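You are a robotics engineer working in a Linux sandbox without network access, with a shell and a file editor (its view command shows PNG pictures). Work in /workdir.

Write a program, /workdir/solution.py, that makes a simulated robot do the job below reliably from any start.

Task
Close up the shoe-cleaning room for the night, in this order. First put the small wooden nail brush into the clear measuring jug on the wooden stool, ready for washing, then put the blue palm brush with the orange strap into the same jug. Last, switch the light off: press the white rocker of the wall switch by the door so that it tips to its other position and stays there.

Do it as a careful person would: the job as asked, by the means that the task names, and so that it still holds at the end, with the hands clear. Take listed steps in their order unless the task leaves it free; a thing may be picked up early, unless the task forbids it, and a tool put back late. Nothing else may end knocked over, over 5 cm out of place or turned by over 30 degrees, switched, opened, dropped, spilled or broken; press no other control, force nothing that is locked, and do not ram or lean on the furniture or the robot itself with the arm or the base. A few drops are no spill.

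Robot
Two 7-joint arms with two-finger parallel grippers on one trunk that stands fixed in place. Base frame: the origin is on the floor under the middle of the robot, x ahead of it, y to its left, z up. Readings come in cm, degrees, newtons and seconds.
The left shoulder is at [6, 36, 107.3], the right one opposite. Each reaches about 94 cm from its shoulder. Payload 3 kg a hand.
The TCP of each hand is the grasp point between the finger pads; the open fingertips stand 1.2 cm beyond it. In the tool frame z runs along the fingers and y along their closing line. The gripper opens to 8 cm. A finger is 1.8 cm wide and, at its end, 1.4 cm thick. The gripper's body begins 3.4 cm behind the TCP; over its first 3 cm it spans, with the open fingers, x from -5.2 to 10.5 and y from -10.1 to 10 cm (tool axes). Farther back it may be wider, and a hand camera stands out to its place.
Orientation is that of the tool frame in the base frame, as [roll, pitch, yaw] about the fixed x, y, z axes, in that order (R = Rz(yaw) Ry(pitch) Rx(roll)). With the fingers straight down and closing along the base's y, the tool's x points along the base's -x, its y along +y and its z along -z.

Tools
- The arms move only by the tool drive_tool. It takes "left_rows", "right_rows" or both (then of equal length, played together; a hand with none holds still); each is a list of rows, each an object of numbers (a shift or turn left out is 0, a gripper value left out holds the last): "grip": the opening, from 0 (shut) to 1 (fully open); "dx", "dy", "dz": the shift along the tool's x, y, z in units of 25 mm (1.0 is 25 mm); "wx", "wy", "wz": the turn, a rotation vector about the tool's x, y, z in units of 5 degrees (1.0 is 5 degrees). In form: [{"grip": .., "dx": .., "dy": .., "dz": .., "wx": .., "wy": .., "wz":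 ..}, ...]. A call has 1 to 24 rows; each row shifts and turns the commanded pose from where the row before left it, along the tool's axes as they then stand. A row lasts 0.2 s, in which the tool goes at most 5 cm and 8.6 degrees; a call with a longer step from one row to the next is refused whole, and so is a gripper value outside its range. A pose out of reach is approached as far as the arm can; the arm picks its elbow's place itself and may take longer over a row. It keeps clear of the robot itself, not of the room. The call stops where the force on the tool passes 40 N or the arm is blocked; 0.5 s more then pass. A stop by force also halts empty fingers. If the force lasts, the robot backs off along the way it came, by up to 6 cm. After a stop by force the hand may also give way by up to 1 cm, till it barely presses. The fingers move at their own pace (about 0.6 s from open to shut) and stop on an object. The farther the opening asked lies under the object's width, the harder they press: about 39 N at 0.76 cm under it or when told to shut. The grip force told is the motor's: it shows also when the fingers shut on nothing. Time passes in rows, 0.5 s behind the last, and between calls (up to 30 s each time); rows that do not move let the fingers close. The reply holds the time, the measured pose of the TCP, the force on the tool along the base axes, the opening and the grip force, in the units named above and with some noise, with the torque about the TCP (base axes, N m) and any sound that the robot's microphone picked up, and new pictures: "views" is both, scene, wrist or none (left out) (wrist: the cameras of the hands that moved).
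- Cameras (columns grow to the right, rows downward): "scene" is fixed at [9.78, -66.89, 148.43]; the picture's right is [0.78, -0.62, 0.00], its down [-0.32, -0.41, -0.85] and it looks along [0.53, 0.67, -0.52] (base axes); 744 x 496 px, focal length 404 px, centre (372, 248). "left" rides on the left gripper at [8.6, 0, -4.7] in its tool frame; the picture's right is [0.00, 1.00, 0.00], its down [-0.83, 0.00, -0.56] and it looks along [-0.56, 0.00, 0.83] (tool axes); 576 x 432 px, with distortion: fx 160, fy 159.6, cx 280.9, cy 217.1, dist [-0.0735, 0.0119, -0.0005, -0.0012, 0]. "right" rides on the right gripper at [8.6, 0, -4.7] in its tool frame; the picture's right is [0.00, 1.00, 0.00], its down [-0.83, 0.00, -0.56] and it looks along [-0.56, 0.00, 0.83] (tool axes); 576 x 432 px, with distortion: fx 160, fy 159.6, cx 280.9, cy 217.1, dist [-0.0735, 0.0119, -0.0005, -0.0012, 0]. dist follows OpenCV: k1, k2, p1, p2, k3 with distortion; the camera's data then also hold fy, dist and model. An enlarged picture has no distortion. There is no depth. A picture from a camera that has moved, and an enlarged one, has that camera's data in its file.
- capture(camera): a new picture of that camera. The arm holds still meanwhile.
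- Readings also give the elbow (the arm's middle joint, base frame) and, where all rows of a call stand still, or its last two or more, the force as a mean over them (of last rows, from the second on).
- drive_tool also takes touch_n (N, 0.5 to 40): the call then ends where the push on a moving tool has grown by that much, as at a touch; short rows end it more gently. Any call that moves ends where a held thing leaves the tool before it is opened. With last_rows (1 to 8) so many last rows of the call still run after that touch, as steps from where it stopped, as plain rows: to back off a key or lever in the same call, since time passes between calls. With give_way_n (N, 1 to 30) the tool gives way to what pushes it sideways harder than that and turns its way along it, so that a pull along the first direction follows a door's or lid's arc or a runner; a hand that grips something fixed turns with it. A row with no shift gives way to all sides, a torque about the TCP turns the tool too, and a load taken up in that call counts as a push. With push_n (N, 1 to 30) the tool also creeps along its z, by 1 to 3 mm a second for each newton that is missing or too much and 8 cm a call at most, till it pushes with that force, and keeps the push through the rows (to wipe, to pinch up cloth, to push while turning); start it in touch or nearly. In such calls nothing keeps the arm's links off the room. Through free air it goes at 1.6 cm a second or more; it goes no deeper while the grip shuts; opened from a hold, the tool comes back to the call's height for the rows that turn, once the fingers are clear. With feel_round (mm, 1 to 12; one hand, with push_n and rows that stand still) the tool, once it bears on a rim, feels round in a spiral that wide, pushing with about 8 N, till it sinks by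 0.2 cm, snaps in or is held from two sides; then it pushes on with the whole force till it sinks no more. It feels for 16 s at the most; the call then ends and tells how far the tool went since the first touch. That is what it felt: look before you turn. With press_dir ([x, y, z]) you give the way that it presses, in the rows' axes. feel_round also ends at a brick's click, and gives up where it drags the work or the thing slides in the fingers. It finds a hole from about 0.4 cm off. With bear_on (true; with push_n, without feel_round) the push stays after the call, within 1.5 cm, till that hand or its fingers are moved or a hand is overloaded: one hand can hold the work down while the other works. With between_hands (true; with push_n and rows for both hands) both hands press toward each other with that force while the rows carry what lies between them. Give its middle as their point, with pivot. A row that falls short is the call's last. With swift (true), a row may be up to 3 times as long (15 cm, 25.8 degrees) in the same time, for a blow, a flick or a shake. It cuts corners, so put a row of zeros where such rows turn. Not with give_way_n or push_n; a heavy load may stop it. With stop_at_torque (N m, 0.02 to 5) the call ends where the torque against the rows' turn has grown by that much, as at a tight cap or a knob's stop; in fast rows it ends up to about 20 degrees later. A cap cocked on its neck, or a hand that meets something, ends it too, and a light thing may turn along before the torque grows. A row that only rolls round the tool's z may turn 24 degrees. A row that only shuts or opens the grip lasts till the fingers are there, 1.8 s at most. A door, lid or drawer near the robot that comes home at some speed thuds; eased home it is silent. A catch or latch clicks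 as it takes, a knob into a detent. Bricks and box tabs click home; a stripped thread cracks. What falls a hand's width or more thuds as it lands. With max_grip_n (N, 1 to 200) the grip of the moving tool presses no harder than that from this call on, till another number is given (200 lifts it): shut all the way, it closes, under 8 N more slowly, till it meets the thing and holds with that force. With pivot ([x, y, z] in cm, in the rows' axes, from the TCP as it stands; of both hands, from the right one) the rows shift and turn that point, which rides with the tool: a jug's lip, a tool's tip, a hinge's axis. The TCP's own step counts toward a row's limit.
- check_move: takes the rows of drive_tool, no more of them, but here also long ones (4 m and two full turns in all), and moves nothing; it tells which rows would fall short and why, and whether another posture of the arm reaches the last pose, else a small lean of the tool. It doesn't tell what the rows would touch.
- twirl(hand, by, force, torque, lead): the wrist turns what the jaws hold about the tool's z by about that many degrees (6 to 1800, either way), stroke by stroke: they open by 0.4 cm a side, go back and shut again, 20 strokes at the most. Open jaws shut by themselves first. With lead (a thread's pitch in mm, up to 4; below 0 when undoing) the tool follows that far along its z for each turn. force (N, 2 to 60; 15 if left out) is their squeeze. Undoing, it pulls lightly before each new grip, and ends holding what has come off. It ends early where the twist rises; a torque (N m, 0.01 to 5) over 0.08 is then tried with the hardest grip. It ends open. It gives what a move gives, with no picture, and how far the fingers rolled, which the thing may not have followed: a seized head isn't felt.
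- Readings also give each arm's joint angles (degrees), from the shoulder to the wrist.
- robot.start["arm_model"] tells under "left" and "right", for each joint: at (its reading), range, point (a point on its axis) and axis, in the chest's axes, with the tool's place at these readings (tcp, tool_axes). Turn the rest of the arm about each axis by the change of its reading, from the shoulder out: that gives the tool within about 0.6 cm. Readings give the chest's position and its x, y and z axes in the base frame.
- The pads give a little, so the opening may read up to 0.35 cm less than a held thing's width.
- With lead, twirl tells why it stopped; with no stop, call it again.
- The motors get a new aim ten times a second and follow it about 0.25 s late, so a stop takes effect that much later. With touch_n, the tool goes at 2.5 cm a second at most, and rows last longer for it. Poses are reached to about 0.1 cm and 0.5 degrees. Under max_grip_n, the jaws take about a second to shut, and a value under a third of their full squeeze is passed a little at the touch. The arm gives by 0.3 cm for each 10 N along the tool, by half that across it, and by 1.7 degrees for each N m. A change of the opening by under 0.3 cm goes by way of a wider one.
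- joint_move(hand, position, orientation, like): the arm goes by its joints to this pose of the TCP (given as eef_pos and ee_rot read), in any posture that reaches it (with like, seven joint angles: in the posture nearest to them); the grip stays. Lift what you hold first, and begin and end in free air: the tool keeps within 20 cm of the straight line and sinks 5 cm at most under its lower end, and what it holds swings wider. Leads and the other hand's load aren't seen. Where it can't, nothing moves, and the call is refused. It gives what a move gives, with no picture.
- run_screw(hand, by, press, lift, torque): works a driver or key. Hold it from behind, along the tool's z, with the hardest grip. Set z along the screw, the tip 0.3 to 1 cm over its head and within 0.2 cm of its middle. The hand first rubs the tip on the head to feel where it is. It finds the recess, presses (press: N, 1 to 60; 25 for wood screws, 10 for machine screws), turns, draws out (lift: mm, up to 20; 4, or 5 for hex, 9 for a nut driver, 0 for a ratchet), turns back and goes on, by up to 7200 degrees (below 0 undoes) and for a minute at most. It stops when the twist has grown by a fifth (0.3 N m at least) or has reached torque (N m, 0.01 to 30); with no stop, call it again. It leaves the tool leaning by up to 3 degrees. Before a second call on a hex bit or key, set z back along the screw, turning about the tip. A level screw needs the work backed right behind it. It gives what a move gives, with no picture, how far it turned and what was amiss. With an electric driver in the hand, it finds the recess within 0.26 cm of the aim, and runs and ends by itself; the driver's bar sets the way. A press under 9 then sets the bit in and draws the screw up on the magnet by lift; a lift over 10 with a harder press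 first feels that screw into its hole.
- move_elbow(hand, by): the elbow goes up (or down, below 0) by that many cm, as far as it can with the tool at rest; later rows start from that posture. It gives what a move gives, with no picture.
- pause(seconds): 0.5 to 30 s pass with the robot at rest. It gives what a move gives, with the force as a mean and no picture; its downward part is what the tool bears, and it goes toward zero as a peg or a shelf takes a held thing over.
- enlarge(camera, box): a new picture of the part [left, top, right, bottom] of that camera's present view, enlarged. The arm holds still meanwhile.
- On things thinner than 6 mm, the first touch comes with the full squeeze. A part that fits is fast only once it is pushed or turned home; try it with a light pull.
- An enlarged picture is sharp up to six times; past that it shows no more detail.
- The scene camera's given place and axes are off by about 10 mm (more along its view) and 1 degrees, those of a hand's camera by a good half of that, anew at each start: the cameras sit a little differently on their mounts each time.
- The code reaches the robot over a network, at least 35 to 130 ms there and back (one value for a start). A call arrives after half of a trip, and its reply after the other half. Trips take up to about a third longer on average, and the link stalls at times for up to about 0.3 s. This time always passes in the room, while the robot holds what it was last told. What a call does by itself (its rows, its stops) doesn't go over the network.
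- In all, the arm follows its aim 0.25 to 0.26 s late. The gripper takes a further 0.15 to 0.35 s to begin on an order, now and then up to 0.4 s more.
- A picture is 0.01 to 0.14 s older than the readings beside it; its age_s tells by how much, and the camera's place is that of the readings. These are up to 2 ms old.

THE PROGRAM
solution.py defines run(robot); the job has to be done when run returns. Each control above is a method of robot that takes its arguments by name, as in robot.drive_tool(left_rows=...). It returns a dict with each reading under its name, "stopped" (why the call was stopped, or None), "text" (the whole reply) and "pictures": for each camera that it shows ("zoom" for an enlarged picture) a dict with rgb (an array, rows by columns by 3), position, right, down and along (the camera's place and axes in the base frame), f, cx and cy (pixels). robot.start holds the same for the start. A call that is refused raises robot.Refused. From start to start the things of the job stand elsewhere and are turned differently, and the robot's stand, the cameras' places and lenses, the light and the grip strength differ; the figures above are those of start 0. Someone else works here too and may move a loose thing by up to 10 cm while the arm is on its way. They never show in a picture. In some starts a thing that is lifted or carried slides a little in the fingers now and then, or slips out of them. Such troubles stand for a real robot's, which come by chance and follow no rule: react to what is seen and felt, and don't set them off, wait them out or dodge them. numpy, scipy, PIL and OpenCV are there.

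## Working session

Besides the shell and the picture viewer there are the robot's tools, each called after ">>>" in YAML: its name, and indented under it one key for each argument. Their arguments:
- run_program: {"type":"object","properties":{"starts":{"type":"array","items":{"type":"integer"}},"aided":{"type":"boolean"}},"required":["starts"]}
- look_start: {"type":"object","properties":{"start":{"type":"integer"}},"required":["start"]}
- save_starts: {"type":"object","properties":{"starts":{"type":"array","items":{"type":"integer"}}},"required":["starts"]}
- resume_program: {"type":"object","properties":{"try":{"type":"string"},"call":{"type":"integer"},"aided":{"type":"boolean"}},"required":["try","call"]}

Start 0 reads:
t: 0.0
left_eef_pos: [45.32, 17.35, 136.8]
left_ee_rot: [180.0, 0.0, 180.0]
left_wrist_force: [0.2, -0.9, 0.7]
left_wrist_torque: [0.03, 0.02, 0.03]
left_width: 8.0
left_grip_force: 0.1
left_joint angles: [13.7, -15.6, 9.1, 90.9, 2.5, 104.5, 23.1]
left_elbow: [5.01, 34.82, 139.87]
right_eef_pos: [47.56, -26.85, 130.47]
right_ee_rot: [180.0, 0.0, -180.0]
right_wrist_force: [0.3, 0.3, -0.3]
right_wrist_torque: [-0.02, -0.02, -0.02]
right_width: 7.98
right_grip_force: 0.0
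right_joint angles: [5.6, -21.5, 5.2, 106.6, 1.9, 94.8, 10.6]
right_elbow: [1.69, -35.73, 139.68]
chest position: [-0.01, 0.01, 107.32]
chest axes: [[1.0, 0.0, 0.0], [0.0, 1.0, 0.0], [0.0, 0.0, 1.0]]
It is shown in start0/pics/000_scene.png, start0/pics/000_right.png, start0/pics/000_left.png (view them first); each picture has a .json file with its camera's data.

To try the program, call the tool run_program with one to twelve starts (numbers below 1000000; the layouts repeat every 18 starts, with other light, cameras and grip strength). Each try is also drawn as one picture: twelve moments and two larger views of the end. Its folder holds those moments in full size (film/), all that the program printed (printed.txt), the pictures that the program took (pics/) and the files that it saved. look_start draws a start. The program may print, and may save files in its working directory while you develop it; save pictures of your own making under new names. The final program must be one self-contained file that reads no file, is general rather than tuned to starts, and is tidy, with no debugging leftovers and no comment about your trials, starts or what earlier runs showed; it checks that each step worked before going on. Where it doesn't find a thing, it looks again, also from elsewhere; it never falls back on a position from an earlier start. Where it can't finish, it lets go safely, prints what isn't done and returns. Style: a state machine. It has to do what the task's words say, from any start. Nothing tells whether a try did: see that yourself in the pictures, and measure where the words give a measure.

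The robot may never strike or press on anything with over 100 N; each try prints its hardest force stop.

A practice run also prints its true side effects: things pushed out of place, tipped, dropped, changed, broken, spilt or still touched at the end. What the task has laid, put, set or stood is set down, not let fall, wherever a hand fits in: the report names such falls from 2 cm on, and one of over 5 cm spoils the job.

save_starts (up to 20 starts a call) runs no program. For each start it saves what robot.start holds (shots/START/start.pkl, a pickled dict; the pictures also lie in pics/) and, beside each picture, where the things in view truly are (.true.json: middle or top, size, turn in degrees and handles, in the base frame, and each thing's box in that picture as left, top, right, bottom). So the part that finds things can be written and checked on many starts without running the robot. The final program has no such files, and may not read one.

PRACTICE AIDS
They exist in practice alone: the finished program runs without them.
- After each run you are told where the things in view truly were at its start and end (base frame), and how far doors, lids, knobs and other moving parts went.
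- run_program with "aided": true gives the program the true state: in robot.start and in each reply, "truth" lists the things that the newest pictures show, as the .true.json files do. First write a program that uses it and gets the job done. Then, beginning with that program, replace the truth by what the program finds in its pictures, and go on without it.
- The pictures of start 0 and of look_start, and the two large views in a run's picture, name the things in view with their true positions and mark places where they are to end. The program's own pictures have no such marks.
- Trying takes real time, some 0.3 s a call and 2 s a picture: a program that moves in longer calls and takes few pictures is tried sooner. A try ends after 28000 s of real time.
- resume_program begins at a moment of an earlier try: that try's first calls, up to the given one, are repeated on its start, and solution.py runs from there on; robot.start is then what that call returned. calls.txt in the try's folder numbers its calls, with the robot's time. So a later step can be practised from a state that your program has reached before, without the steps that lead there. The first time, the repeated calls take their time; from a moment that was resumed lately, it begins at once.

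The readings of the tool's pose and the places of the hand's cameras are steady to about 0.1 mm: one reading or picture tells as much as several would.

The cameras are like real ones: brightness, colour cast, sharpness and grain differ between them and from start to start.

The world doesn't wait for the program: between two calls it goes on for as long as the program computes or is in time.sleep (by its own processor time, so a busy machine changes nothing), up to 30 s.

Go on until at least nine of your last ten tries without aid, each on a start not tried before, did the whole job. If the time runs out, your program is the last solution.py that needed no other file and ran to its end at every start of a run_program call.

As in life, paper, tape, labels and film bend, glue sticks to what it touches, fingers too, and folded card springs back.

```bash
cd /workdir; ls -laR . | head -50; cat start0/pics/*.json; nproc; python3 --version; pip list 2>/dev/null
```

```text
.:
total 16
drwxr-xr-x  4 agent agent 4096 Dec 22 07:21 .
drwxr-xr-x 22 root  root  4096 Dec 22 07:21 ..
drwxr-xr-x  2 agent agent 4096 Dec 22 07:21 pics
drwxr-xr-x  3 agent agent 4096 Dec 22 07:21 start0

./pics:
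total 8
drwxr-xr-x 2 agent agent 4096 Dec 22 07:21 .
drwxr-xr-x 4 agent agent 4096 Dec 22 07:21 ..

./start0:
total 12
drwxr-xr-x 3 agent agent 4096 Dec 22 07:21 .
drwxr-xr-x 4 agent agent 4096 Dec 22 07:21 ..
drwxr-xr-x 2 agent agent 4096 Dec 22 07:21 pics

./start0/pics:
total 960
drwxr-xr-x 2 agent agent   4096 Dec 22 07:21 .
drwxr-xr-x 3 agent agent   4096 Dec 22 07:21 ..
-rw-r--r-- 1 agent agent    275 Jan  1  1970 000_left.json
-rw-r--r-- 1 agent agent 266493 Jan  1  1970 000_left.png
-rw-r--r-- 1 agent agent    275 Jan  1  1970 000_right.json
-rw-r--r-- 1 agent agent 262529 Jan  1  1970 000_right.png
-rw-r--r-- 1 agent agent    194 Jan  1  1970 000_scene.json
-rw-r--r-- 1 agent agent 425298 Jan  1  1970 000_scene.png
{"position": [36.77, 17.39, 141.55], "right": [-0.0001, 1.0, -0.0005], "down": [0.8259, 0.0004, 0.5637], "along": [0.5637, -0.0003, -0.8259], "f": 160.0, "cx": 280.9, "cy": 217.1, "fy": 159.6, "dist": [-0.0735, 0.0119, -0.0005, -0.0012, 0], "model": "radial", "age_s": 0.039}{"position": [38.99, -26.91, 135.16], "right": [-0.0005, 1.0, -0.0005], "down": [0.8258, 0.0007, 0.5639], "along": [0.5639, -0.0002, -0.8258], "f": 160.0, "cx": 280.9, "cy": 217.1, "fy": 159.6, "dist": [-0.0735, 0.0119, -0.0005, -0.0012, 0], "model": "radial", "age_s": 0.05}{"position": [9.78, -66.89, 148.43], "right": [0.7846, -0.62, 0.0], "down": [-0.3219, -0.4074, -0.8546], "along": [0.5299, 0.6705, -0.5192], "f": 403.5, "cx": 372.0, "cy": 248.0, "age_s": 0.054}2
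Python 3.13.15
```

View /workdir/start0/pics/000_scene.png

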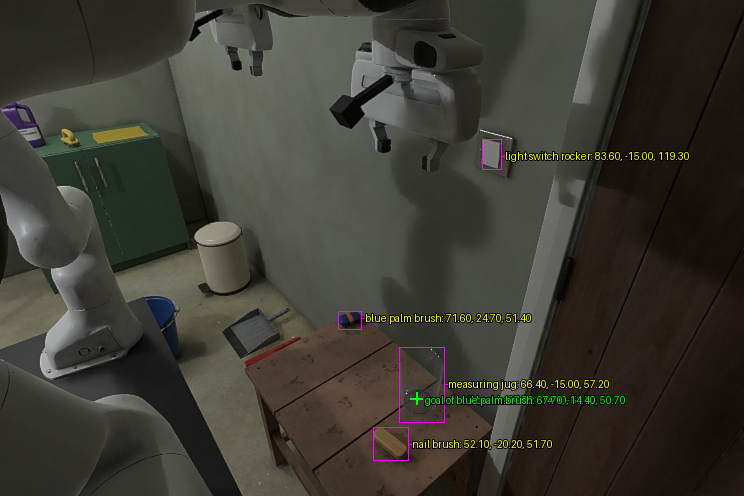

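View /workdir/start0/pics/000_right.png

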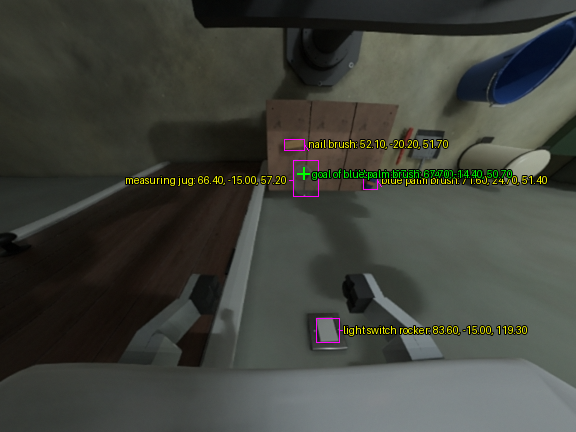

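View /workdir/start0/pics/000_left.png

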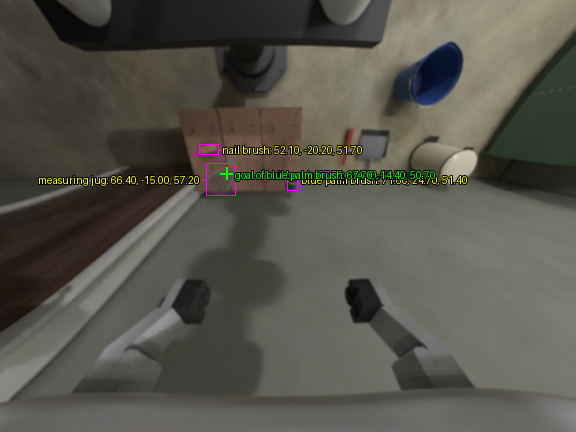

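>>> save_starts:
  starts: [0,1,2,3,4,5,6,7,8,9,10,11,12,13,14,15,16,17]

```text
shots/0: start.pkl, pics/000_scene.true.json, pics/000_right.true.json, pics/000_left.true.json
shots/1: start.pkl, pics/000_scene.true.json, pics/000_right.true.json, pics/000_left.true.json
shots/2: start.pkl, pics/000_scene.true.json, pics/000_right.true.json, pics/000_left.true.json
shots/3: start.pkl, pics/000_scene.true.json, pics/000_right.true.json, pics/000_left.true.json
shots/4: start.pkl, pics/000_scene.true.json, pics/000_right.true.json, pics/000_left.true.json
shots/5: start.pkl, pics/000_scene.true.json, pics/000_right.true.json, pics/000_left.true.json
shots/6: start.pkl, pics/000_scene.true.json, pics/000_right.true.json, pics/000_left.true.json
shots/7: start.pkl, pics/000_scene.true.json, pics/000_right.true.json, pics/000_left.true.json
shots/8: start.pkl, pics/000_scene.true.json, pics/000_right.true.json, pics/000_left.true.json
shots/9: start.pkl, pics/000_scene.true.json, pics/000_right.true.json, pics/000_left.true.json
shots/10: start.pkl, pics/000_scene.true.json, pics/000_right.true.json, pics/000_left.true.json
shots/11: start.pkl, pics/000_scene.true.json, pics/000_right.true.json, pics/000_left.true.json
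shots/12: start.pkl, pics/000_scene.true.json, pics/000_right.true.json, pics/000_left.true.json
shots/13: start.pkl, pics/000_scene.true.json, pics/000_right.true.json, pics/000_left.true.json
shots/14: start.pkl, pics/000_scene.true.json, pics/000_right.true.json, pics/000_left.true.json
shots/15: start.pkl, pics/000_scene.true.json, pics/000_right.true.json, pics/000_left.true.json
shots/16: start.pkl, pics/000_scene.true.json, pics/000_right.true.json, pics/000_left.true.json
shots/17: start.pkl, pics/000_scene.true.json, pics/000_right.true.json, pics/000_left.true.json
```

```bash
cd /workdir; ls -R shots/0; for f in shots/0/pics/*.true.json; do echo $f; cat $f; echo; done; python3 -c "
import pickle
d=pickle.load(open('shots/0/start.pkl','rb'))
for k,v in d.items():
    if k=='pictures':
        for c,p in v.items(): print(c,{a:(b if a!='rgb' else b.shape) for a,b in p.items()})
    else: print(k,repr(v))
"; python3 -c "
import numpy, scipy, cv2, PIL; print(numpy.__version__, scipy.__version__, cv2.__version__, PIL.__version__)"; python3 -c "import torch"; python3 -c "import matplotlib"; python3 -c "import sklearn"; which gcc g++; free -g
```

```text
shots/0:
pics
start.pkl

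shots/0/pics:
000_left.json
000_left.png
000_left.true.json
000_right.json
000_right.png
000_right.true.json
000_scene.json
000_scene.png
000_scene.true.json
shots/0/pics/000_left.true.json
{"time_s": 0.0, "things": [{"name": "nail brush", "centre": [52.1, -20.2, 51.7], "size": [9.5, 3.6, 3.4], "yaw": -80.0, "tilt": 0, "foot_top_z": [50.0, 53.4], "box": [199, 144, 218, 154]}, {"name": "measuring jug", "centre": [66.4, -15.0, 57.2], "size": [17.3, 12.0, 14.5], "yaw": -154.0, "tilt": 0, "foot_top_z": [50.0, 64.5], "handles": [[59.2, -18.6, 58.0]], "box": [206, 163, 235, 195]}, {"name": "blue palm brush", "centre": [71.6, 24.7, 51.4], "size": [8.2, 5.0, 2.9], "yaw": -15.0, "tilt": 0, "foot_top_z": [50.0, 52.9], "box": [287, 175, 297, 190]}, {"name": "light switch rocker", "centre": [83.6, -15.0, 119.3], "handles": [[83.6, -15.0, 117.3]], "moves": "turns", "axis": [0.0, -1.0, 0.0], "pivot": [83.7, -15.0, 119.3], "now": 7.0, "shut_open": [-7.0, 7.0]}]}
shots/0/pics/000_right.true.json
{"time_s": 0.0, "things": [{"name": "nail brush", "centre": [52.1, -20.2, 51.7], "size": [9.5, 3.6, 3.4], "yaw": -80.0, "tilt": 0, "foot_top_z": [50.0, 53.4], "box": [284, 139, 304, 150]}, {"name": "measuring jug", "centre": [66.4, -15.0, 57.2], "size": [17.3, 12.0, 14.5], "yaw": -154.0, "tilt": 0, "foot_top_z": [50.0, 64.5], "handles": [[59.2, -18.6, 58.0]], "box": [293, 160, 318, 196]}, {"name": "blue palm brush", "centre": [71.6, 24.7, 51.4], "size": [8.2, 5.0, 2.9], "yaw": -15.0, "tilt": 0, "foot_top_z": [50.0, 52.9], "box": [363, 175, 377, 189]}, {"name": "light switch rocker", "centre": [83.6, -15.0, 119.3], "handles": [[83.6, -15.0, 117.3]], "moves": "turns", "axis": [0.0, -1.0, 0.0], "pivot": [83.7, -15.0, 119.3], "now": 7.0, "shut_open": [-7.0, 7.0], "box": [316, 318, 339, 342]}]}
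shots/0/pics/000_scene.true.json
{"time_s": 0.0, "things": [{"name": "nail brush", "centre": [52.1, -20.2, 51.7], "size": [9.5, 3.6, 3.4], "yaw": -80.0, "tilt": 0, "foot_top_z": [50.0, 53.4], "box": [373, 427, 408, 460]}, {"name": "measuring jug", "centre": [66.4, -15.0, 57.2], "size": [17.3, 12.0, 14.5], "yaw": -154.0, "tilt": 0, "foot_top_z": [50.0, 64.5], "handles": [[59.2, -18.6, 58.0]], "box": [399, 347, 444, 422]}, {"name": "blue palm brush", "centre": [71.6, 24.7, 51.4], "size": [8.2, 5.0, 2.9], "yaw": -15.0, "tilt": 0, "foot_top_z": [50.0, 52.9], "box": [338, 311, 361, 329]}, {"name": "light switch rocker", "centre": [83.6, -15.0, 119.3], "handles": [[83.6, -15.0, 117.3]], "moves": "turns", "axis": [0.0, -1.0, 0.0], "pivot": [83.7, -15.0, 119.3], "now": 7.0, "shut_open": [-7.0, 7.0], "box": [482, 139, 501, 169]}]}
stopped None
text 't: 0.0\nleft_eef_pos: [45.32, 17.35, 136.8]\nleft_ee_rot: [180.0, 0.0, 180.0]\nleft_wrist_force: [0.2, -0.9, 0.7]\nleft_wrist_torque: [0.03, 0.02, 0.03]\nleft_width: 8.0\nleft_grip_force: 0.1\nleft_joint angles: [13.7, -15.6, 9.1, 90.9, 2.5, 104.5, 23.1]\nleft_elbow: [5.01, 34.82, 139.87]\nright_eef_pos: [47.56, -26.85, 130.47]\nright_ee_rot: [180.0, 0.0, -180.0]\nright_wrist_force: [0.3, 0.3, -0.3]\nright_wrist_torque: [-0.02, -0.02, -0.02]\nright_width: 7.98\nright_grip_force: 0.0\nright_joint angles: [5.6, -21.5, 5.2, 106.6, 1.9, 94.8, 10.6]\nright_elbow: [1.69, -35.73, 139.68]\nchest position: [-0.01, 0.01, 107.32]\nchest axes: [[1.0, 0.0, 0.0], [0.0, 1.0, 0.0], [0.0, 0.0, 1.0]]'
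t 0.0
left_eef_pos [45.32, 17.35, 136.8]
left_ee_rot [180.0, 0.0, 180.0]
left_wrist_force [0.2, -0.9, 0.7]
left_wrist_torque [0.03, 0.02, 0.03]
left_width 8.0
left_grip_force 0.1
left_joint angles [13.7, -15.6, 9.1, 90.9, 2.5, 104.5, 23.1]
left_elbow [5.01, 34.82, 139.87]
right_eef_pos [47.56, -26.85, 130.47]
right_ee_rot [180.0, 0.0, -180.0]
right_wrist_force [0.3, 0.3, -0.3]
right_wrist_torque [-0.02, -0.02, -0.02]
right_width 7.98
right_grip_force 0.0
right_joint angles [5.6, -21.5, 5.2, 106.6, 1.9, 94.8, 10.6]
right_elbow [1.69, -35.73, 139.68]
chest position [-0.01, 0.01, 107.32]
chest axes [[1.0, 0.0, 0.0], [0.0, 1.0, 0.0], [0.0, 0.0, 1.0]]
scene {'position': array([  9.78, -66.89, 148.43]), 'right': array([ 0.7846, -0.62  ,  0.    ]), 'down': array([-0.3219, -0.4074, -0.8546]), 'along': array([ 0.5299,  0.6705, -0.5192]), 'f': 403.5, 'cx': 372.0, 'cy': 248.0, 'age_s': 0.054, 'rgb': (496, 744, 3)}
right {'position': array([ 38.99, -26.91, 135.16]), 'right': array([-5.e-04,  1.e+00, -5.e-04]), 'down': array([8.258e-01, 7.000e-04, 5.639e-01]), 'along': array([ 5.639e-01, -2.000e-04, -8.258e-01]), 'f': 160.0, 'cx': 280.9, 'cy': 217.1, 'fy': 159.6, 'dist': array([-0.0735,  0.0119, -0.0005, -0.0012,  0.    ]), 'model': 'radial', 'age_s': 0.05, 'rgb': (432, 576, 3)}
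left {'position': array([ 36.77,  17.39, 141.55]), 'right': array([-1.e-04,  1.e+00, -5.e-04]), 'down': array([8.259e-01, 4.000e-04, 5.637e-01]), 'along': array([ 5.637e-01, -3.000e-04, -8.259e-01]), 'f': 160.0, 'cx': 280.9, 'cy': 217.1, 'fy': 159.6, 'dist': array([-0.0735,  0.0119, -0.0005, -0.0012,  0.    ]), 'model': 'radial', 'age_s': 0.039, 'rgb': (432, 576, 3)}
arm_model {'left': {'at': [13.69, -15.63, 9.07, 90.94, 2.52, 104.49, 23.06], 'range': [[-164.0, 164.0], [-99.0, 99.0], [-164.0, 164.0], [6.0, 174.0], [-164.0, 164.0], [-33.0, 179.0], [-209.0, 119.0]], 'point': [[6.0, 36.0, 0.0], [6.0, 36.0, 0.0], [-2.27, 38.02, 30.43], [5.04, 34.89, 32.63], [37.21, 20.8, 50.21], [37.21, 20.8, 50.21], [45.31, 17.36, 39.51]], 'axis': [[0.0, 0.0, -1.0], [0.2367, 0.9716, 0.0], [0.2618, -0.0638, -0.963], [0.3813, 0.9235, 0.0425], [-0.8908, 0.3793, -0.2502], [0.3918, 0.9201, 0.0], [0.0, 0.0, 1.0]], 'slides': [False, False, False, False, False, False, False], 'tcp': [45.31, 17.36, 29.51], 'tool_axes': [[-1.0, 0.0001, 0.0], [0.0001, 1.0, 0.0], [0.0, 0.0, -1.0]]}, 'right': {'at': [5.6, -21.47, 5.17, 106.56, 1.9, 94.83, 10.57], 'range': [[-164.0, 164.0], [-99.0, 99.0], [-164.0, 164.0], [6.0, 174.0], [-164.0, 164.0], [-33.0, 179.0], [-209.0, 119.0]], 'point': [[6.0, -36.0, 0.0], [6.0, -36.0, 0.0], [-5.51, -37.13, 29.41], [2.03, -35.64, 32.41], [38.91, -28.48, 43.86], [38.91, -28.48, 43.86], [47.56, -26.86, 33.16]], 'axis': [[0.0, 0.0, 1.0], [-0.0975, 0.9952, 0.0], [-0.3643, -0.0357, 0.9306], [-0.1807, 0.983, -0.033], [0.9795, 0.1829, 0.0842], [-0.1835, 0.983, 0.0], [0.0, 0.0, -1.0]], 'slides': [False, False, False, False, False, False, False], 'tcp': [47.56, -26.86, 23.16], 'tool_axes': [[-1.0, -0.0001, 0.0], [-0.0001, 1.0, 0.0], [0.0, 0.0, -1.0]]}}
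2.3.5 1.16.1 4.12.0 12.3.0
               total        used        free      shared  buff/cache   available
Mem:               3           0           3           0           0           3
Swap:              0           0           0Traceback (most recent call last):
  File "<string>", line 1, in <module>
    import torch
ModuleNotFoundError: No module named 'torch'
Traceback (most recent call last):
  File "<string>", line 1, in <module>
    import matplotlib
ModuleNotFoundError: No module named 'matplotlib'
Traceback (most recent call last):
  File "<string>", line 1, in <module>
    import sklearn
ModuleNotFoundError: No module named 'sklearn'
which: no gcc in (/usr/local/sbin:/usr/local/bin:/usr/sbin:/usr/bin:/sbin:/bin)
which: no g++ in (/usr/local/sbin:/usr/local/bin:/usr/sbin:/usr/bin:/sbin:/bin)
```

```bash
cd /workdir; cat > tab.py <<'E'
import json,pickle,sys,glob
import numpy as np
for s in sorted(int(x.split('/')[1]) for x in glob.glob('shots/*')):
    T={}
    for c in ['left','right','scene']:
        for t in json.load(open(f'shots/{s}/pics/000_{c}.true.json'))['things']:
            T.setdefault(t['name'],t)
    d=pickle.load(open(f'shots/{s}/start.pkl','rb'))
    print(s, 'L',d['left_eef_pos'],'R',d['right_eef_pos'],'chest',d['chest position'],'scene',d['pictures']['scene']['position'],d['pictures']['scene']['f'], d['pictures']['left']['f'])
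    for n,t in sorted(T.items()):
        print('    ',n,{k:v for k,v in t.items() if k not in('name','box','moves','tilt')})
E
python3 tab.py
python3 -c "
from PIL import Image
for k in range(2):
    W=Image.new('RGB',(744*3,496*3))
    for i in range(9):
        W.paste(Image.open(f'shots/{k*9+i}/pics/000_scene.png'),((i%3)*744,(i//3)*496))
    W.save(f'pics/scenes{k}.png')
"
```

```text
0 L [45.32, 17.35, 136.8] R [47.56, -26.85, 130.47] chest [-0.01, 0.01, 107.32] scene [  9.78 -66.89 148.43] 403.5 160.0
     blue palm brush {'centre': [71.6, 24.7, 51.4], 'size': [8.2, 5.0, 2.9], 'yaw': -15.0, 'foot_top_z': [50.0, 52.9]}
     light switch rocker {'centre': [83.6, -15.0, 119.3], 'handles': [[83.6, -15.0, 117.3]], 'axis': [0.0, -1.0, 0.0], 'pivot': [83.7, -15.0, 119.3], 'now': 7.0, 'shut_open': [-7.0, 7.0]}
     measuring jug {'centre': [66.4, -15.0, 57.2], 'size': [17.3, 12.0, 14.5], 'yaw': -154.0, 'foot_top_z': [50.0, 64.5], 'handles': [[59.2, -18.6, 58.0]]}
     nail brush {'centre': [52.1, -20.2, 51.7], 'size': [9.5, 3.6, 3.4], 'yaw': -80.0, 'foot_top_z': [50.0, 53.4]}
1 L [47.78, 8.27, 135.02] R [51.59, -31.33, 139.21] chest [0.0, -0.01, 107.29] scene [ 30.89 -87.65 145.88] 448.7 160.0
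     blue palm brush {'centre': [38.3, 20.3, 51.4], 'size': [8.2, 5.0, 2.9], 'yaw': 110.0, 'foot_top_z': [50.0, 52.9]}
     light switch rocker {'centre': [78.6, -20.0, 119.3], 'handles': [[78.6, -20.0, 117.3]], 'axis': [0.0, -1.0, 0.0], 'pivot': [78.7, -20.0, 119.3], 'now': 7.0, 'shut_open': [-7.0, 7.0]}
     measuring jug {'centre': [68.9, -15.1, 57.2], 'size': [17.3, 12.0, 14.5], 'yaw': -5.0, 'foot_top_z': [50.0, 64.5], 'handles': [[76.9, -15.8, 58.0]]}
     nail brush {'centre': [48.0, -13.4, 51.7], 'size': [9.5, 3.6, 3.4], 'yaw': 143.0, 'foot_top_z': [50.0, 53.4]}
2 L [46.66, 13.3, 131.82] R [51.45, -23.6, 133.68] chest [-0.0, 0.0, 107.3] scene [ 58.56  81.33 152.09] 426.4 160.0
     blue palm brush {'centre': [38.1, 15.4, 51.4], 'size': [8.2, 5.0, 2.9], 'yaw': -12.0, 'foot_top_z': [50.0, 52.9]}
     light switch rocker {'centre': [88.6, -15.0, 119.3], 'handles': [[88.7, -15.0, 117.3]], 'axis': [0.0, -1.0, 0.0], 'pivot': [88.7, -15.0, 119.3], 'now': 7.0, 'shut_open': [-7.0, 7.0]}
     measuring jug {'centre': [64.5, -4.2, 57.2], 'size': [17.3, 12.0, 14.5], 'yaw': -89.0, 'foot_top_z': [50.0, 64.5], 'handles': [[64.7, -12.3, 58.0]]}
     nail brush {'centre': [37.6, 3.6, 51.7], 'size': [9.5, 3.6, 3.4], 'yaw': 8.0, 'foot_top_z': [50.0, 53.4]}
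3 L [47.74, 8.63, 131.94] R [46.37, -31.06, 130.49] chest [0.0, 0.01, 107.28] scene [ 55.52  64.72 152.78] 424.9 160.0
     blue palm brush {'centre': [53.2, -2.1, 51.4], 'size': [8.2, 5.0, 2.9], 'yaw': 113.0, 'foot_top_z': [50.0, 52.9]}
     light switch rocker {'centre': [83.6, -20.0, 119.3], 'handles': [[83.7, -20.0, 117.3]], 'axis': [0.0, -1.0, 0.0], 'pivot': [83.7, -20.0, 119.3], 'now': 7.0, 'shut_open': [-7.0, 7.0]}
     measuring jug {'centre': [74.3, -0.9, 57.2], 'size': [17.3, 12.0, 14.5], 'yaw': 20.0, 'foot_top_z': [50.0, 64.5], 'handles': [[81.8, 1.9, 58.0]]}
     nail brush {'centre': [46.6, -29.2, 51.7], 'size': [9.5, 3.6, 3.4], 'yaw': -98.0, 'foot_top_z': [50.0, 53.4]}
4 L [57.33, 19.73, 130.25] R [44.83, -25.06, 139.36] chest [0.01, 0.01, 107.29] scene [  2.97 -77.55 149.64] 427.0 160.0
     blue palm brush {'centre': [32.5, 12.5, 51.4], 'size': [8.2, 5.0, 2.9], 'yaw': -62.0, 'foot_top_z': [50.0, 52.9]}
     light switch rocker {'centre': [88.6, -15.0, 119.3], 'handles': [[88.6, -15.0, 117.3]], 'axis': [0.0, -1.0, 0.0], 'pivot': [88.7, -15.0, 119.3], 'now': 7.0, 'shut_open': [-7.0, 7.0]}
     measuring jug {'centre': [57.1, 9.7, 57.2], 'size': [17.3, 12.0, 14.5], 'yaw': 11.0, 'foot_top_z': [50.0, 64.5], 'handles': [[65.0, 11.2, 58.0]]}
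     nail brush {'centre': [47.7, -22.0, 51.7], 'size': [9.5, 3.6, 3.4], 'yaw': 10.0, 'foot_top_z': [50.0, 53.4]}
5 L [48.18, 5.73, 132.67] R [44.13, -36.23, 131.89] chest [-0.01, 0.0, 107.29] scene [ 52.6   51.55 172.4 ] 478.6 160.0
     blue palm brush {'centre': [28.2, -1.7, 51.4], 'size': [8.2, 5.0, 2.9], 'yaw': 8.0, 'foot_top_z': [50.0, 52.9]}
     light switch rocker {'centre': [78.6, -20.0, 119.3], 'handles': [[78.7, -20.0, 117.3]], 'axis': [0.0, -1.0, 0.0], 'pivot': [78.7, -20.0, 119.3], 'now': 7.0, 'shut_open': [-7.0, 7.0]}
     measuring jug {'centre': [56.5, 2.1, 57.2], 'size': [17.3, 12.0, 14.5], 'yaw': 143.0, 'foot_top_z': [50.0, 64.5], 'handles': [[50.2, 7.0, 58.0]]}
     nail brush {'centre': [42.5, -27.0, 51.7], 'size': [9.5, 3.6, 3.4], 'yaw': -117.0, 'foot_top_z': [50.0, 53.4]}
6 L [50.05, 16.58, 130.89] R [42.56, -23.33, 136.36] chest [0.02, -0.0, 107.32] scene [ 45.78 -68.22 169.25] 586.2 160.0
     blue palm brush {'centre': [60.9, 17.3, 51.4], 'size': [8.2, 5.0, 2.9], 'yaw': 74.0, 'foot_top_z': [50.0, 52.9]}
     light switch rocker {'centre': [78.6, -15.0, 119.3], 'handles': [[78.6, -15.0, 117.3]], 'axis': [0.0, -1.0, 0.0], 'pivot': [78.7, -15.0, 119.3], 'now': 7.0, 'shut_open': [-7.0, 7.0]}
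     measuring jug {'centre': [35.4, 2.9, 57.2], 'size': [17.3, 12.0, 14.5], 'yaw': 72.0, 'foot_top_z': [50.0, 64.5], 'handles': [[37.9, 10.5, 58.0]]}
     nail brush {'centre': [51.0, -9.4, 51.7], 'size': [9.5, 3.6, 3.4], 'yaw': -29.0, 'foot_top_z': [50.0, 53.4]}
7 L [44.69, 18.9, 133.41] R [45.78, -16.11, 130.83] chest [0.0, 0.01, 107.3] scene [ 65.27  88.18 147.78] 367.3 160.0
     blue palm brush {'centre': [77.5, 30.0, 51.4], 'size': [8.2, 5.0, 2.9], 'yaw': 113.0, 'foot_top_z': [50.0, 52.9]}
     light switch rocker {'centre': [83.6, -15.0, 119.3], 'handles': [[83.6, -15.0, 117.3]], 'axis': [0.0, -1.0, 0.0], 'pivot': [83.7, -15.0, 119.3], 'now': 7.0, 'shut_open': [-7.0, 7.0]}
     measuring jug {'centre': [74.2, 9.5, 57.2], 'size': [17.3, 12.0, 14.5], 'yaw': 100.0, 'foot_top_z': [50.0, 64.5], 'handles': [[72.9, 17.5, 58.0]]}
     nail brush {'centre': [72.5, -19.9, 51.7], 'size': [9.5, 3.6, 3.4], 'yaw': -147.0, 'foot_top_z': [50.0, 53.4]}
8 L [46.19, 14.88, 137.63] R [49.32, -29.05, 138.6] chest [-0.01, 0.0, 107.29] scene [ 71.91  59.82 170.07] 382.7 160.0
     blue palm brush {'centre': [62.2, 24.1, 51.4], 'size': [8.2, 5.0, 2.9], 'yaw': 115.0, 'foot_top_z': [50.0, 52.9]}
     light switch rocker {'centre': [83.6, -15.0, 119.3], 'handles': [[83.6, -15.0, 117.3]], 'axis': [0.0, -1.0, 0.0], 'pivot': [83.7, -15.0, 119.3], 'now': 7.0, 'shut_open': [-7.0, 7.0]}
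     measuring jug {'centre': [63.5, 2.3, 57.2], 'size': [17.3, 12.0, 14.5], 'yaw': 89.0, 'foot_top_z': [50.0, 64.5], 'handles': [[63.7, 10.3, 58.0]]}
     nail brush {'centre': [53.1, -23.9, 51.7], 'size': [9.5, 3.6, 3.4], 'yaw': -50.0, 'foot_top_z': [50.0, 53.4]}
9 L [47.84, 8.1, 135.49] R [55.51, -39.94, 131.62] chest [-0.0, 0.0, 107.31] scene [ 51.27  81.5  199.26] 586.8 160.0
     blue palm brush {'centre': [34.3, 14.6, 51.4], 'size': [8.2, 5.0, 2.9], 'yaw': 129.0, 'foot_top_z': [50.0, 52.9]}
     light switch rocker {'centre': [83.6, -20.0, 119.3], 'handles': [[83.6, -20.0, 117.3]], 'axis': [0.0, -1.0, 0.0], 'pivot': [83.7, -20.0, 119.3], 'now': 7.0, 'shut_open': [-7.0, 7.0]}
     measuring jug {'centre': [49.7, 16.1, 57.2], 'size': [17.3, 12.0, 14.5], 'yaw': 60.0, 'foot_top_z': [50.0, 64.5], 'handles': [[53.7, 23.1, 58.0]]}
     nail brush {'centre': [45.2, -32.8, 51.7], 'size': [9.5, 3.6, 3.4], 'yaw': -29.0, 'foot_top_z': [50.0, 53.4]}
10 L [50.7, 18.46, 131.34] R [49.08, -23.89, 138.38] chest [0.01, -0.0, 107.29] scene [ 20.47 -64.05 162.82] 506.1 160.0
     blue palm brush {'centre': [44.3, 6.4, 51.4], 'size': [8.2, 5.0, 2.9], 'yaw': 25.0, 'foot_top_z': [50.0, 52.9]}
     light switch rocker {'centre': [83.6, -15.0, 119.3], 'handles': [[83.6, -15.0, 117.3]], 'axis': [0.0, -1.0, 0.0], 'pivot': [83.7, -15.0, 119.3], 'now': 7.0, 'shut_open': [-7.0, 7.0]}
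     measuring jug {'centre': [49.0, 21.3, 57.2], 'size': [17.3, 12.0, 14.5], 'yaw': 163.0, 'foot_top_z': [50.0, 64.5], 'handles': [[41.3, 23.7, 58.0]]}
     nail brush {'centre': [61.0, -10.2, 51.7], 'size': [9.5, 3.6, 3.4], 'yaw': -92.0, 'foot_top_z': [50.0, 53.4]}
11 L [47.46, 10.02, 136.18] R [49.68, -22.18, 129.92] chest [0.01, 0.0, 107.28] scene [ 13.06 -77.69 157.79] 443.8 160.0
     blue palm brush {'centre': [29.8, 12.1, 51.4], 'size': [8.2, 5.0, 2.9], 'yaw': -115.0, 'foot_top_z': [50.0, 52.9]}
     light switch rocker {'centre': [83.6, -10.0, 119.3], 'handles': [[83.6, -10.0, 117.3]], 'axis': [0.0, -1.0, 0.0], 'pivot': [83.7, -10.0, 119.3], 'now': 7.0, 'shut_open': [-7.0, 7.0]}
     measuring jug {'centre': [46.9, 2.7, 57.2], 'size': [17.3, 12.0, 14.5], 'yaw': 118.0, 'foot_top_z': [50.0, 64.5], 'handles': [[43.1, 9.8, 58.0]]}
     nail brush {'centre': [45.6, -20.4, 51.7], 'size': [9.5, 3.6, 3.4], 'yaw': -62.0, 'foot_top_z': [50.0, 53.4]}
12 L [39.86, 9.82, 138.58] R [50.07, -22.13, 133.08] chest [-0.02, -0.01, 107.29] scene [ 38.13 112.85 175.75] 552.9 160.0
     blue palm brush {'centre': [26.9, 19.5, 51.4], 'size': [8.2, 5.0, 2.9], 'yaw': -41.0, 'foot_top_z': [50.0, 52.9]}
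     light switch rocker {'centre': [73.6, -20.0, 119.3], 'handles': [[73.6, -20.0, 117.3]], 'axis': [0.0, -1.0, 0.0], 'pivot': [73.7, -20.0, 119.3], 'now': 7.0, 'shut_open': [-7.0, 7.0]}
     measuring jug {'centre': [45.2, 9.2, 57.2], 'size': [17.3, 12.0, 14.5], 'yaw': -1.0, 'foot_top_z': [50.0, 64.5], 'handles': [[53.2, 9.0, 58.0]]}
     nail brush {'centre': [28.1, -11.1, 51.7], 'size': [9.5, 3.6, 3.4], 'yaw': -90.0, 'foot_top_z': [50.0, 53.4]}
13 L [47.06, 11.79, 137.65] R [42.35, -23.71, 136.04] chest [0.0, -0.01, 107.3] scene [ 62.26  51.47 170.14] 440.6 160.0
     blue palm brush {'centre': [61.9, 9.8, 51.4], 'size': [8.2, 5.0, 2.9], 'yaw': -12.0, 'foot_top_z': [50.0, 52.9]}
     light switch rocker {'centre': [73.6, -20.0, 119.3], 'handles': [[73.6, -20.0, 117.3]], 'axis': [0.0, -1.0, 0.0], 'pivot': [73.7, -20.0, 119.3], 'now': 7.0, 'shut_open': [-7.0, 7.0]}
     measuring jug {'centre': [42.6, 2.0, 57.2], 'size': [17.3, 12.0, 14.5], 'yaw': 78.0, 'foot_top_z': [50.0, 64.5], 'handles': [[44.3, 9.9, 58.0]]}
     nail brush {'centre': [38.3, -28.3, 51.7], 'size': [9.5, 3.6, 3.4], 'yaw': 174.0, 'foot_top_z': [50.0, 53.4]}
14 L [46.7, 13.2, 135.64] R [43.25, -22.02, 140.6] chest [-0.0, 0.0, 107.3] scene [ 17.63 -75.   151.61] 420.1 160.0
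     blue palm brush {'centre': [45.0, 11.7, 51.4], 'size': [8.2, 5.0, 2.9], 'yaw': -100.0, 'foot_top_z': [50.0, 52.9]}
     light switch rocker {'centre': [73.6, -15.0, 119.3], 'handles': [[73.6, -15.0, 117.3]], 'axis': [0.0, -1.0, 0.0], 'pivot': [73.7, -15.0, 119.3], 'now': 7.0, 'shut_open': [-7.0, 7.0]}
     measuring jug {'centre': [56.9, 10.4, 57.2], 'size': [17.3, 12.0, 14.5], 'yaw': -83.0, 'foot_top_z': [50.0, 64.5], 'handles': [[57.9, 2.5, 58.0]]}
     nail brush {'centre': [52.5, -21.7, 51.7], 'size': [9.5, 3.6, 3.4], 'yaw': -89.0, 'foot_top_z': [50.0, 53.4]}
15 L [44.3, 19.84, 133.05] R [55.25, -33.19, 135.81] chest [0.01, 0.02, 107.29] scene [ 57.26  59.69 175.65] 453.3 160.0
     blue palm brush {'centre': [31.2, 15.8, 51.4], 'size': [8.2, 5.0, 2.9], 'yaw': 71.0, 'foot_top_z': [50.0, 52.9]}
     light switch rocker {'centre': [83.6, -15.0, 119.3], 'handles': [[83.6, -15.0, 117.3]], 'axis': [0.0, -1.0, 0.0], 'pivot': [83.7, -15.0, 119.3], 'now': 7.0, 'shut_open': [-7.0, 7.0]}
     measuring jug {'centre': [50.3, 18.8, 57.2], 'size': [17.3, 12.0, 14.5], 'yaw': 147.0, 'foot_top_z': [50.0, 64.5], 'handles': [[43.5, 23.1, 58.0]]}
     nail brush {'centre': [47.2, -16.7, 51.7], 'size': [9.5, 3.6, 3.4], 'yaw': -60.0, 'foot_top_z': [50.0, 53.4]}
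16 L [46.52, 13.76, 138.84] R [44.25, -19.92, 133.27] chest [-0.01, 0.0, 107.31] scene [ 16.42 -72.55 156.66] 450.5 160.0
     blue palm brush {'centre': [43.1, 10.1, 51.4], 'size': [8.2, 5.0, 2.9], 'yaw': 129.0, 'foot_top_z': [50.0, 52.9]}
     light switch rocker {'centre': [83.6, -15.0, 119.3], 'handles': [[83.6, -15.0, 117.3]], 'axis': [0.0, -1.0, 0.0], 'pivot': [83.7, -15.0, 119.3], 'now': 7.0, 'shut_open': [-7.0, 7.0]}
     measuring jug {'centre': [69.7, 3.7, 57.2], 'size': [17.3, 12.0, 14.5], 'yaw': -96.0, 'foot_top_z': [50.0, 64.5], 'handles': [[68.9, -4.3, 58.0]]}
     nail brush {'centre': [53.0, -17.5, 51.7], 'size': [9.5, 3.6, 3.4], 'yaw': -89.0, 'foot_top_z': [50.0, 53.4]}
17 L [47.76, 8.46, 133.81] R [43.26, -29.54, 139.1] chest [0.0, -0.0, 107.3] scene [ 13.93 -85.66 198.3 ] 681.4 160.0
     blue palm brush {'centre': [44.2, 11.1, 51.4], 'size': [8.2, 5.0, 2.9], 'yaw': -13.0, 'foot_top_z': [50.0, 52.9]}
     light switch rocker {'centre': [78.6, -20.0, 119.3], 'handles': [[78.6, -20.0, 117.3]], 'axis': [0.0, -1.0, 0.0], 'pivot': [78.7, -20.0, 119.3], 'now': 7.0, 'shut_open': [-7.0, 7.0]}
     measuring jug {'centre': [52.1, -0.2, 57.2], 'size': [17.3, 12.0, 14.5], 'yaw': 8.0, 'foot_top_z': [50.0, 64.5], 'handles': [[60.1, 0.9, 58.0]]}
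     nail brush {'centre': [39.4, -22.3, 51.7], 'size': [9.5, 3.6, 3.4], 'yaw': 86.0, 'foot_top_z': [50.0, 53.4]}
```

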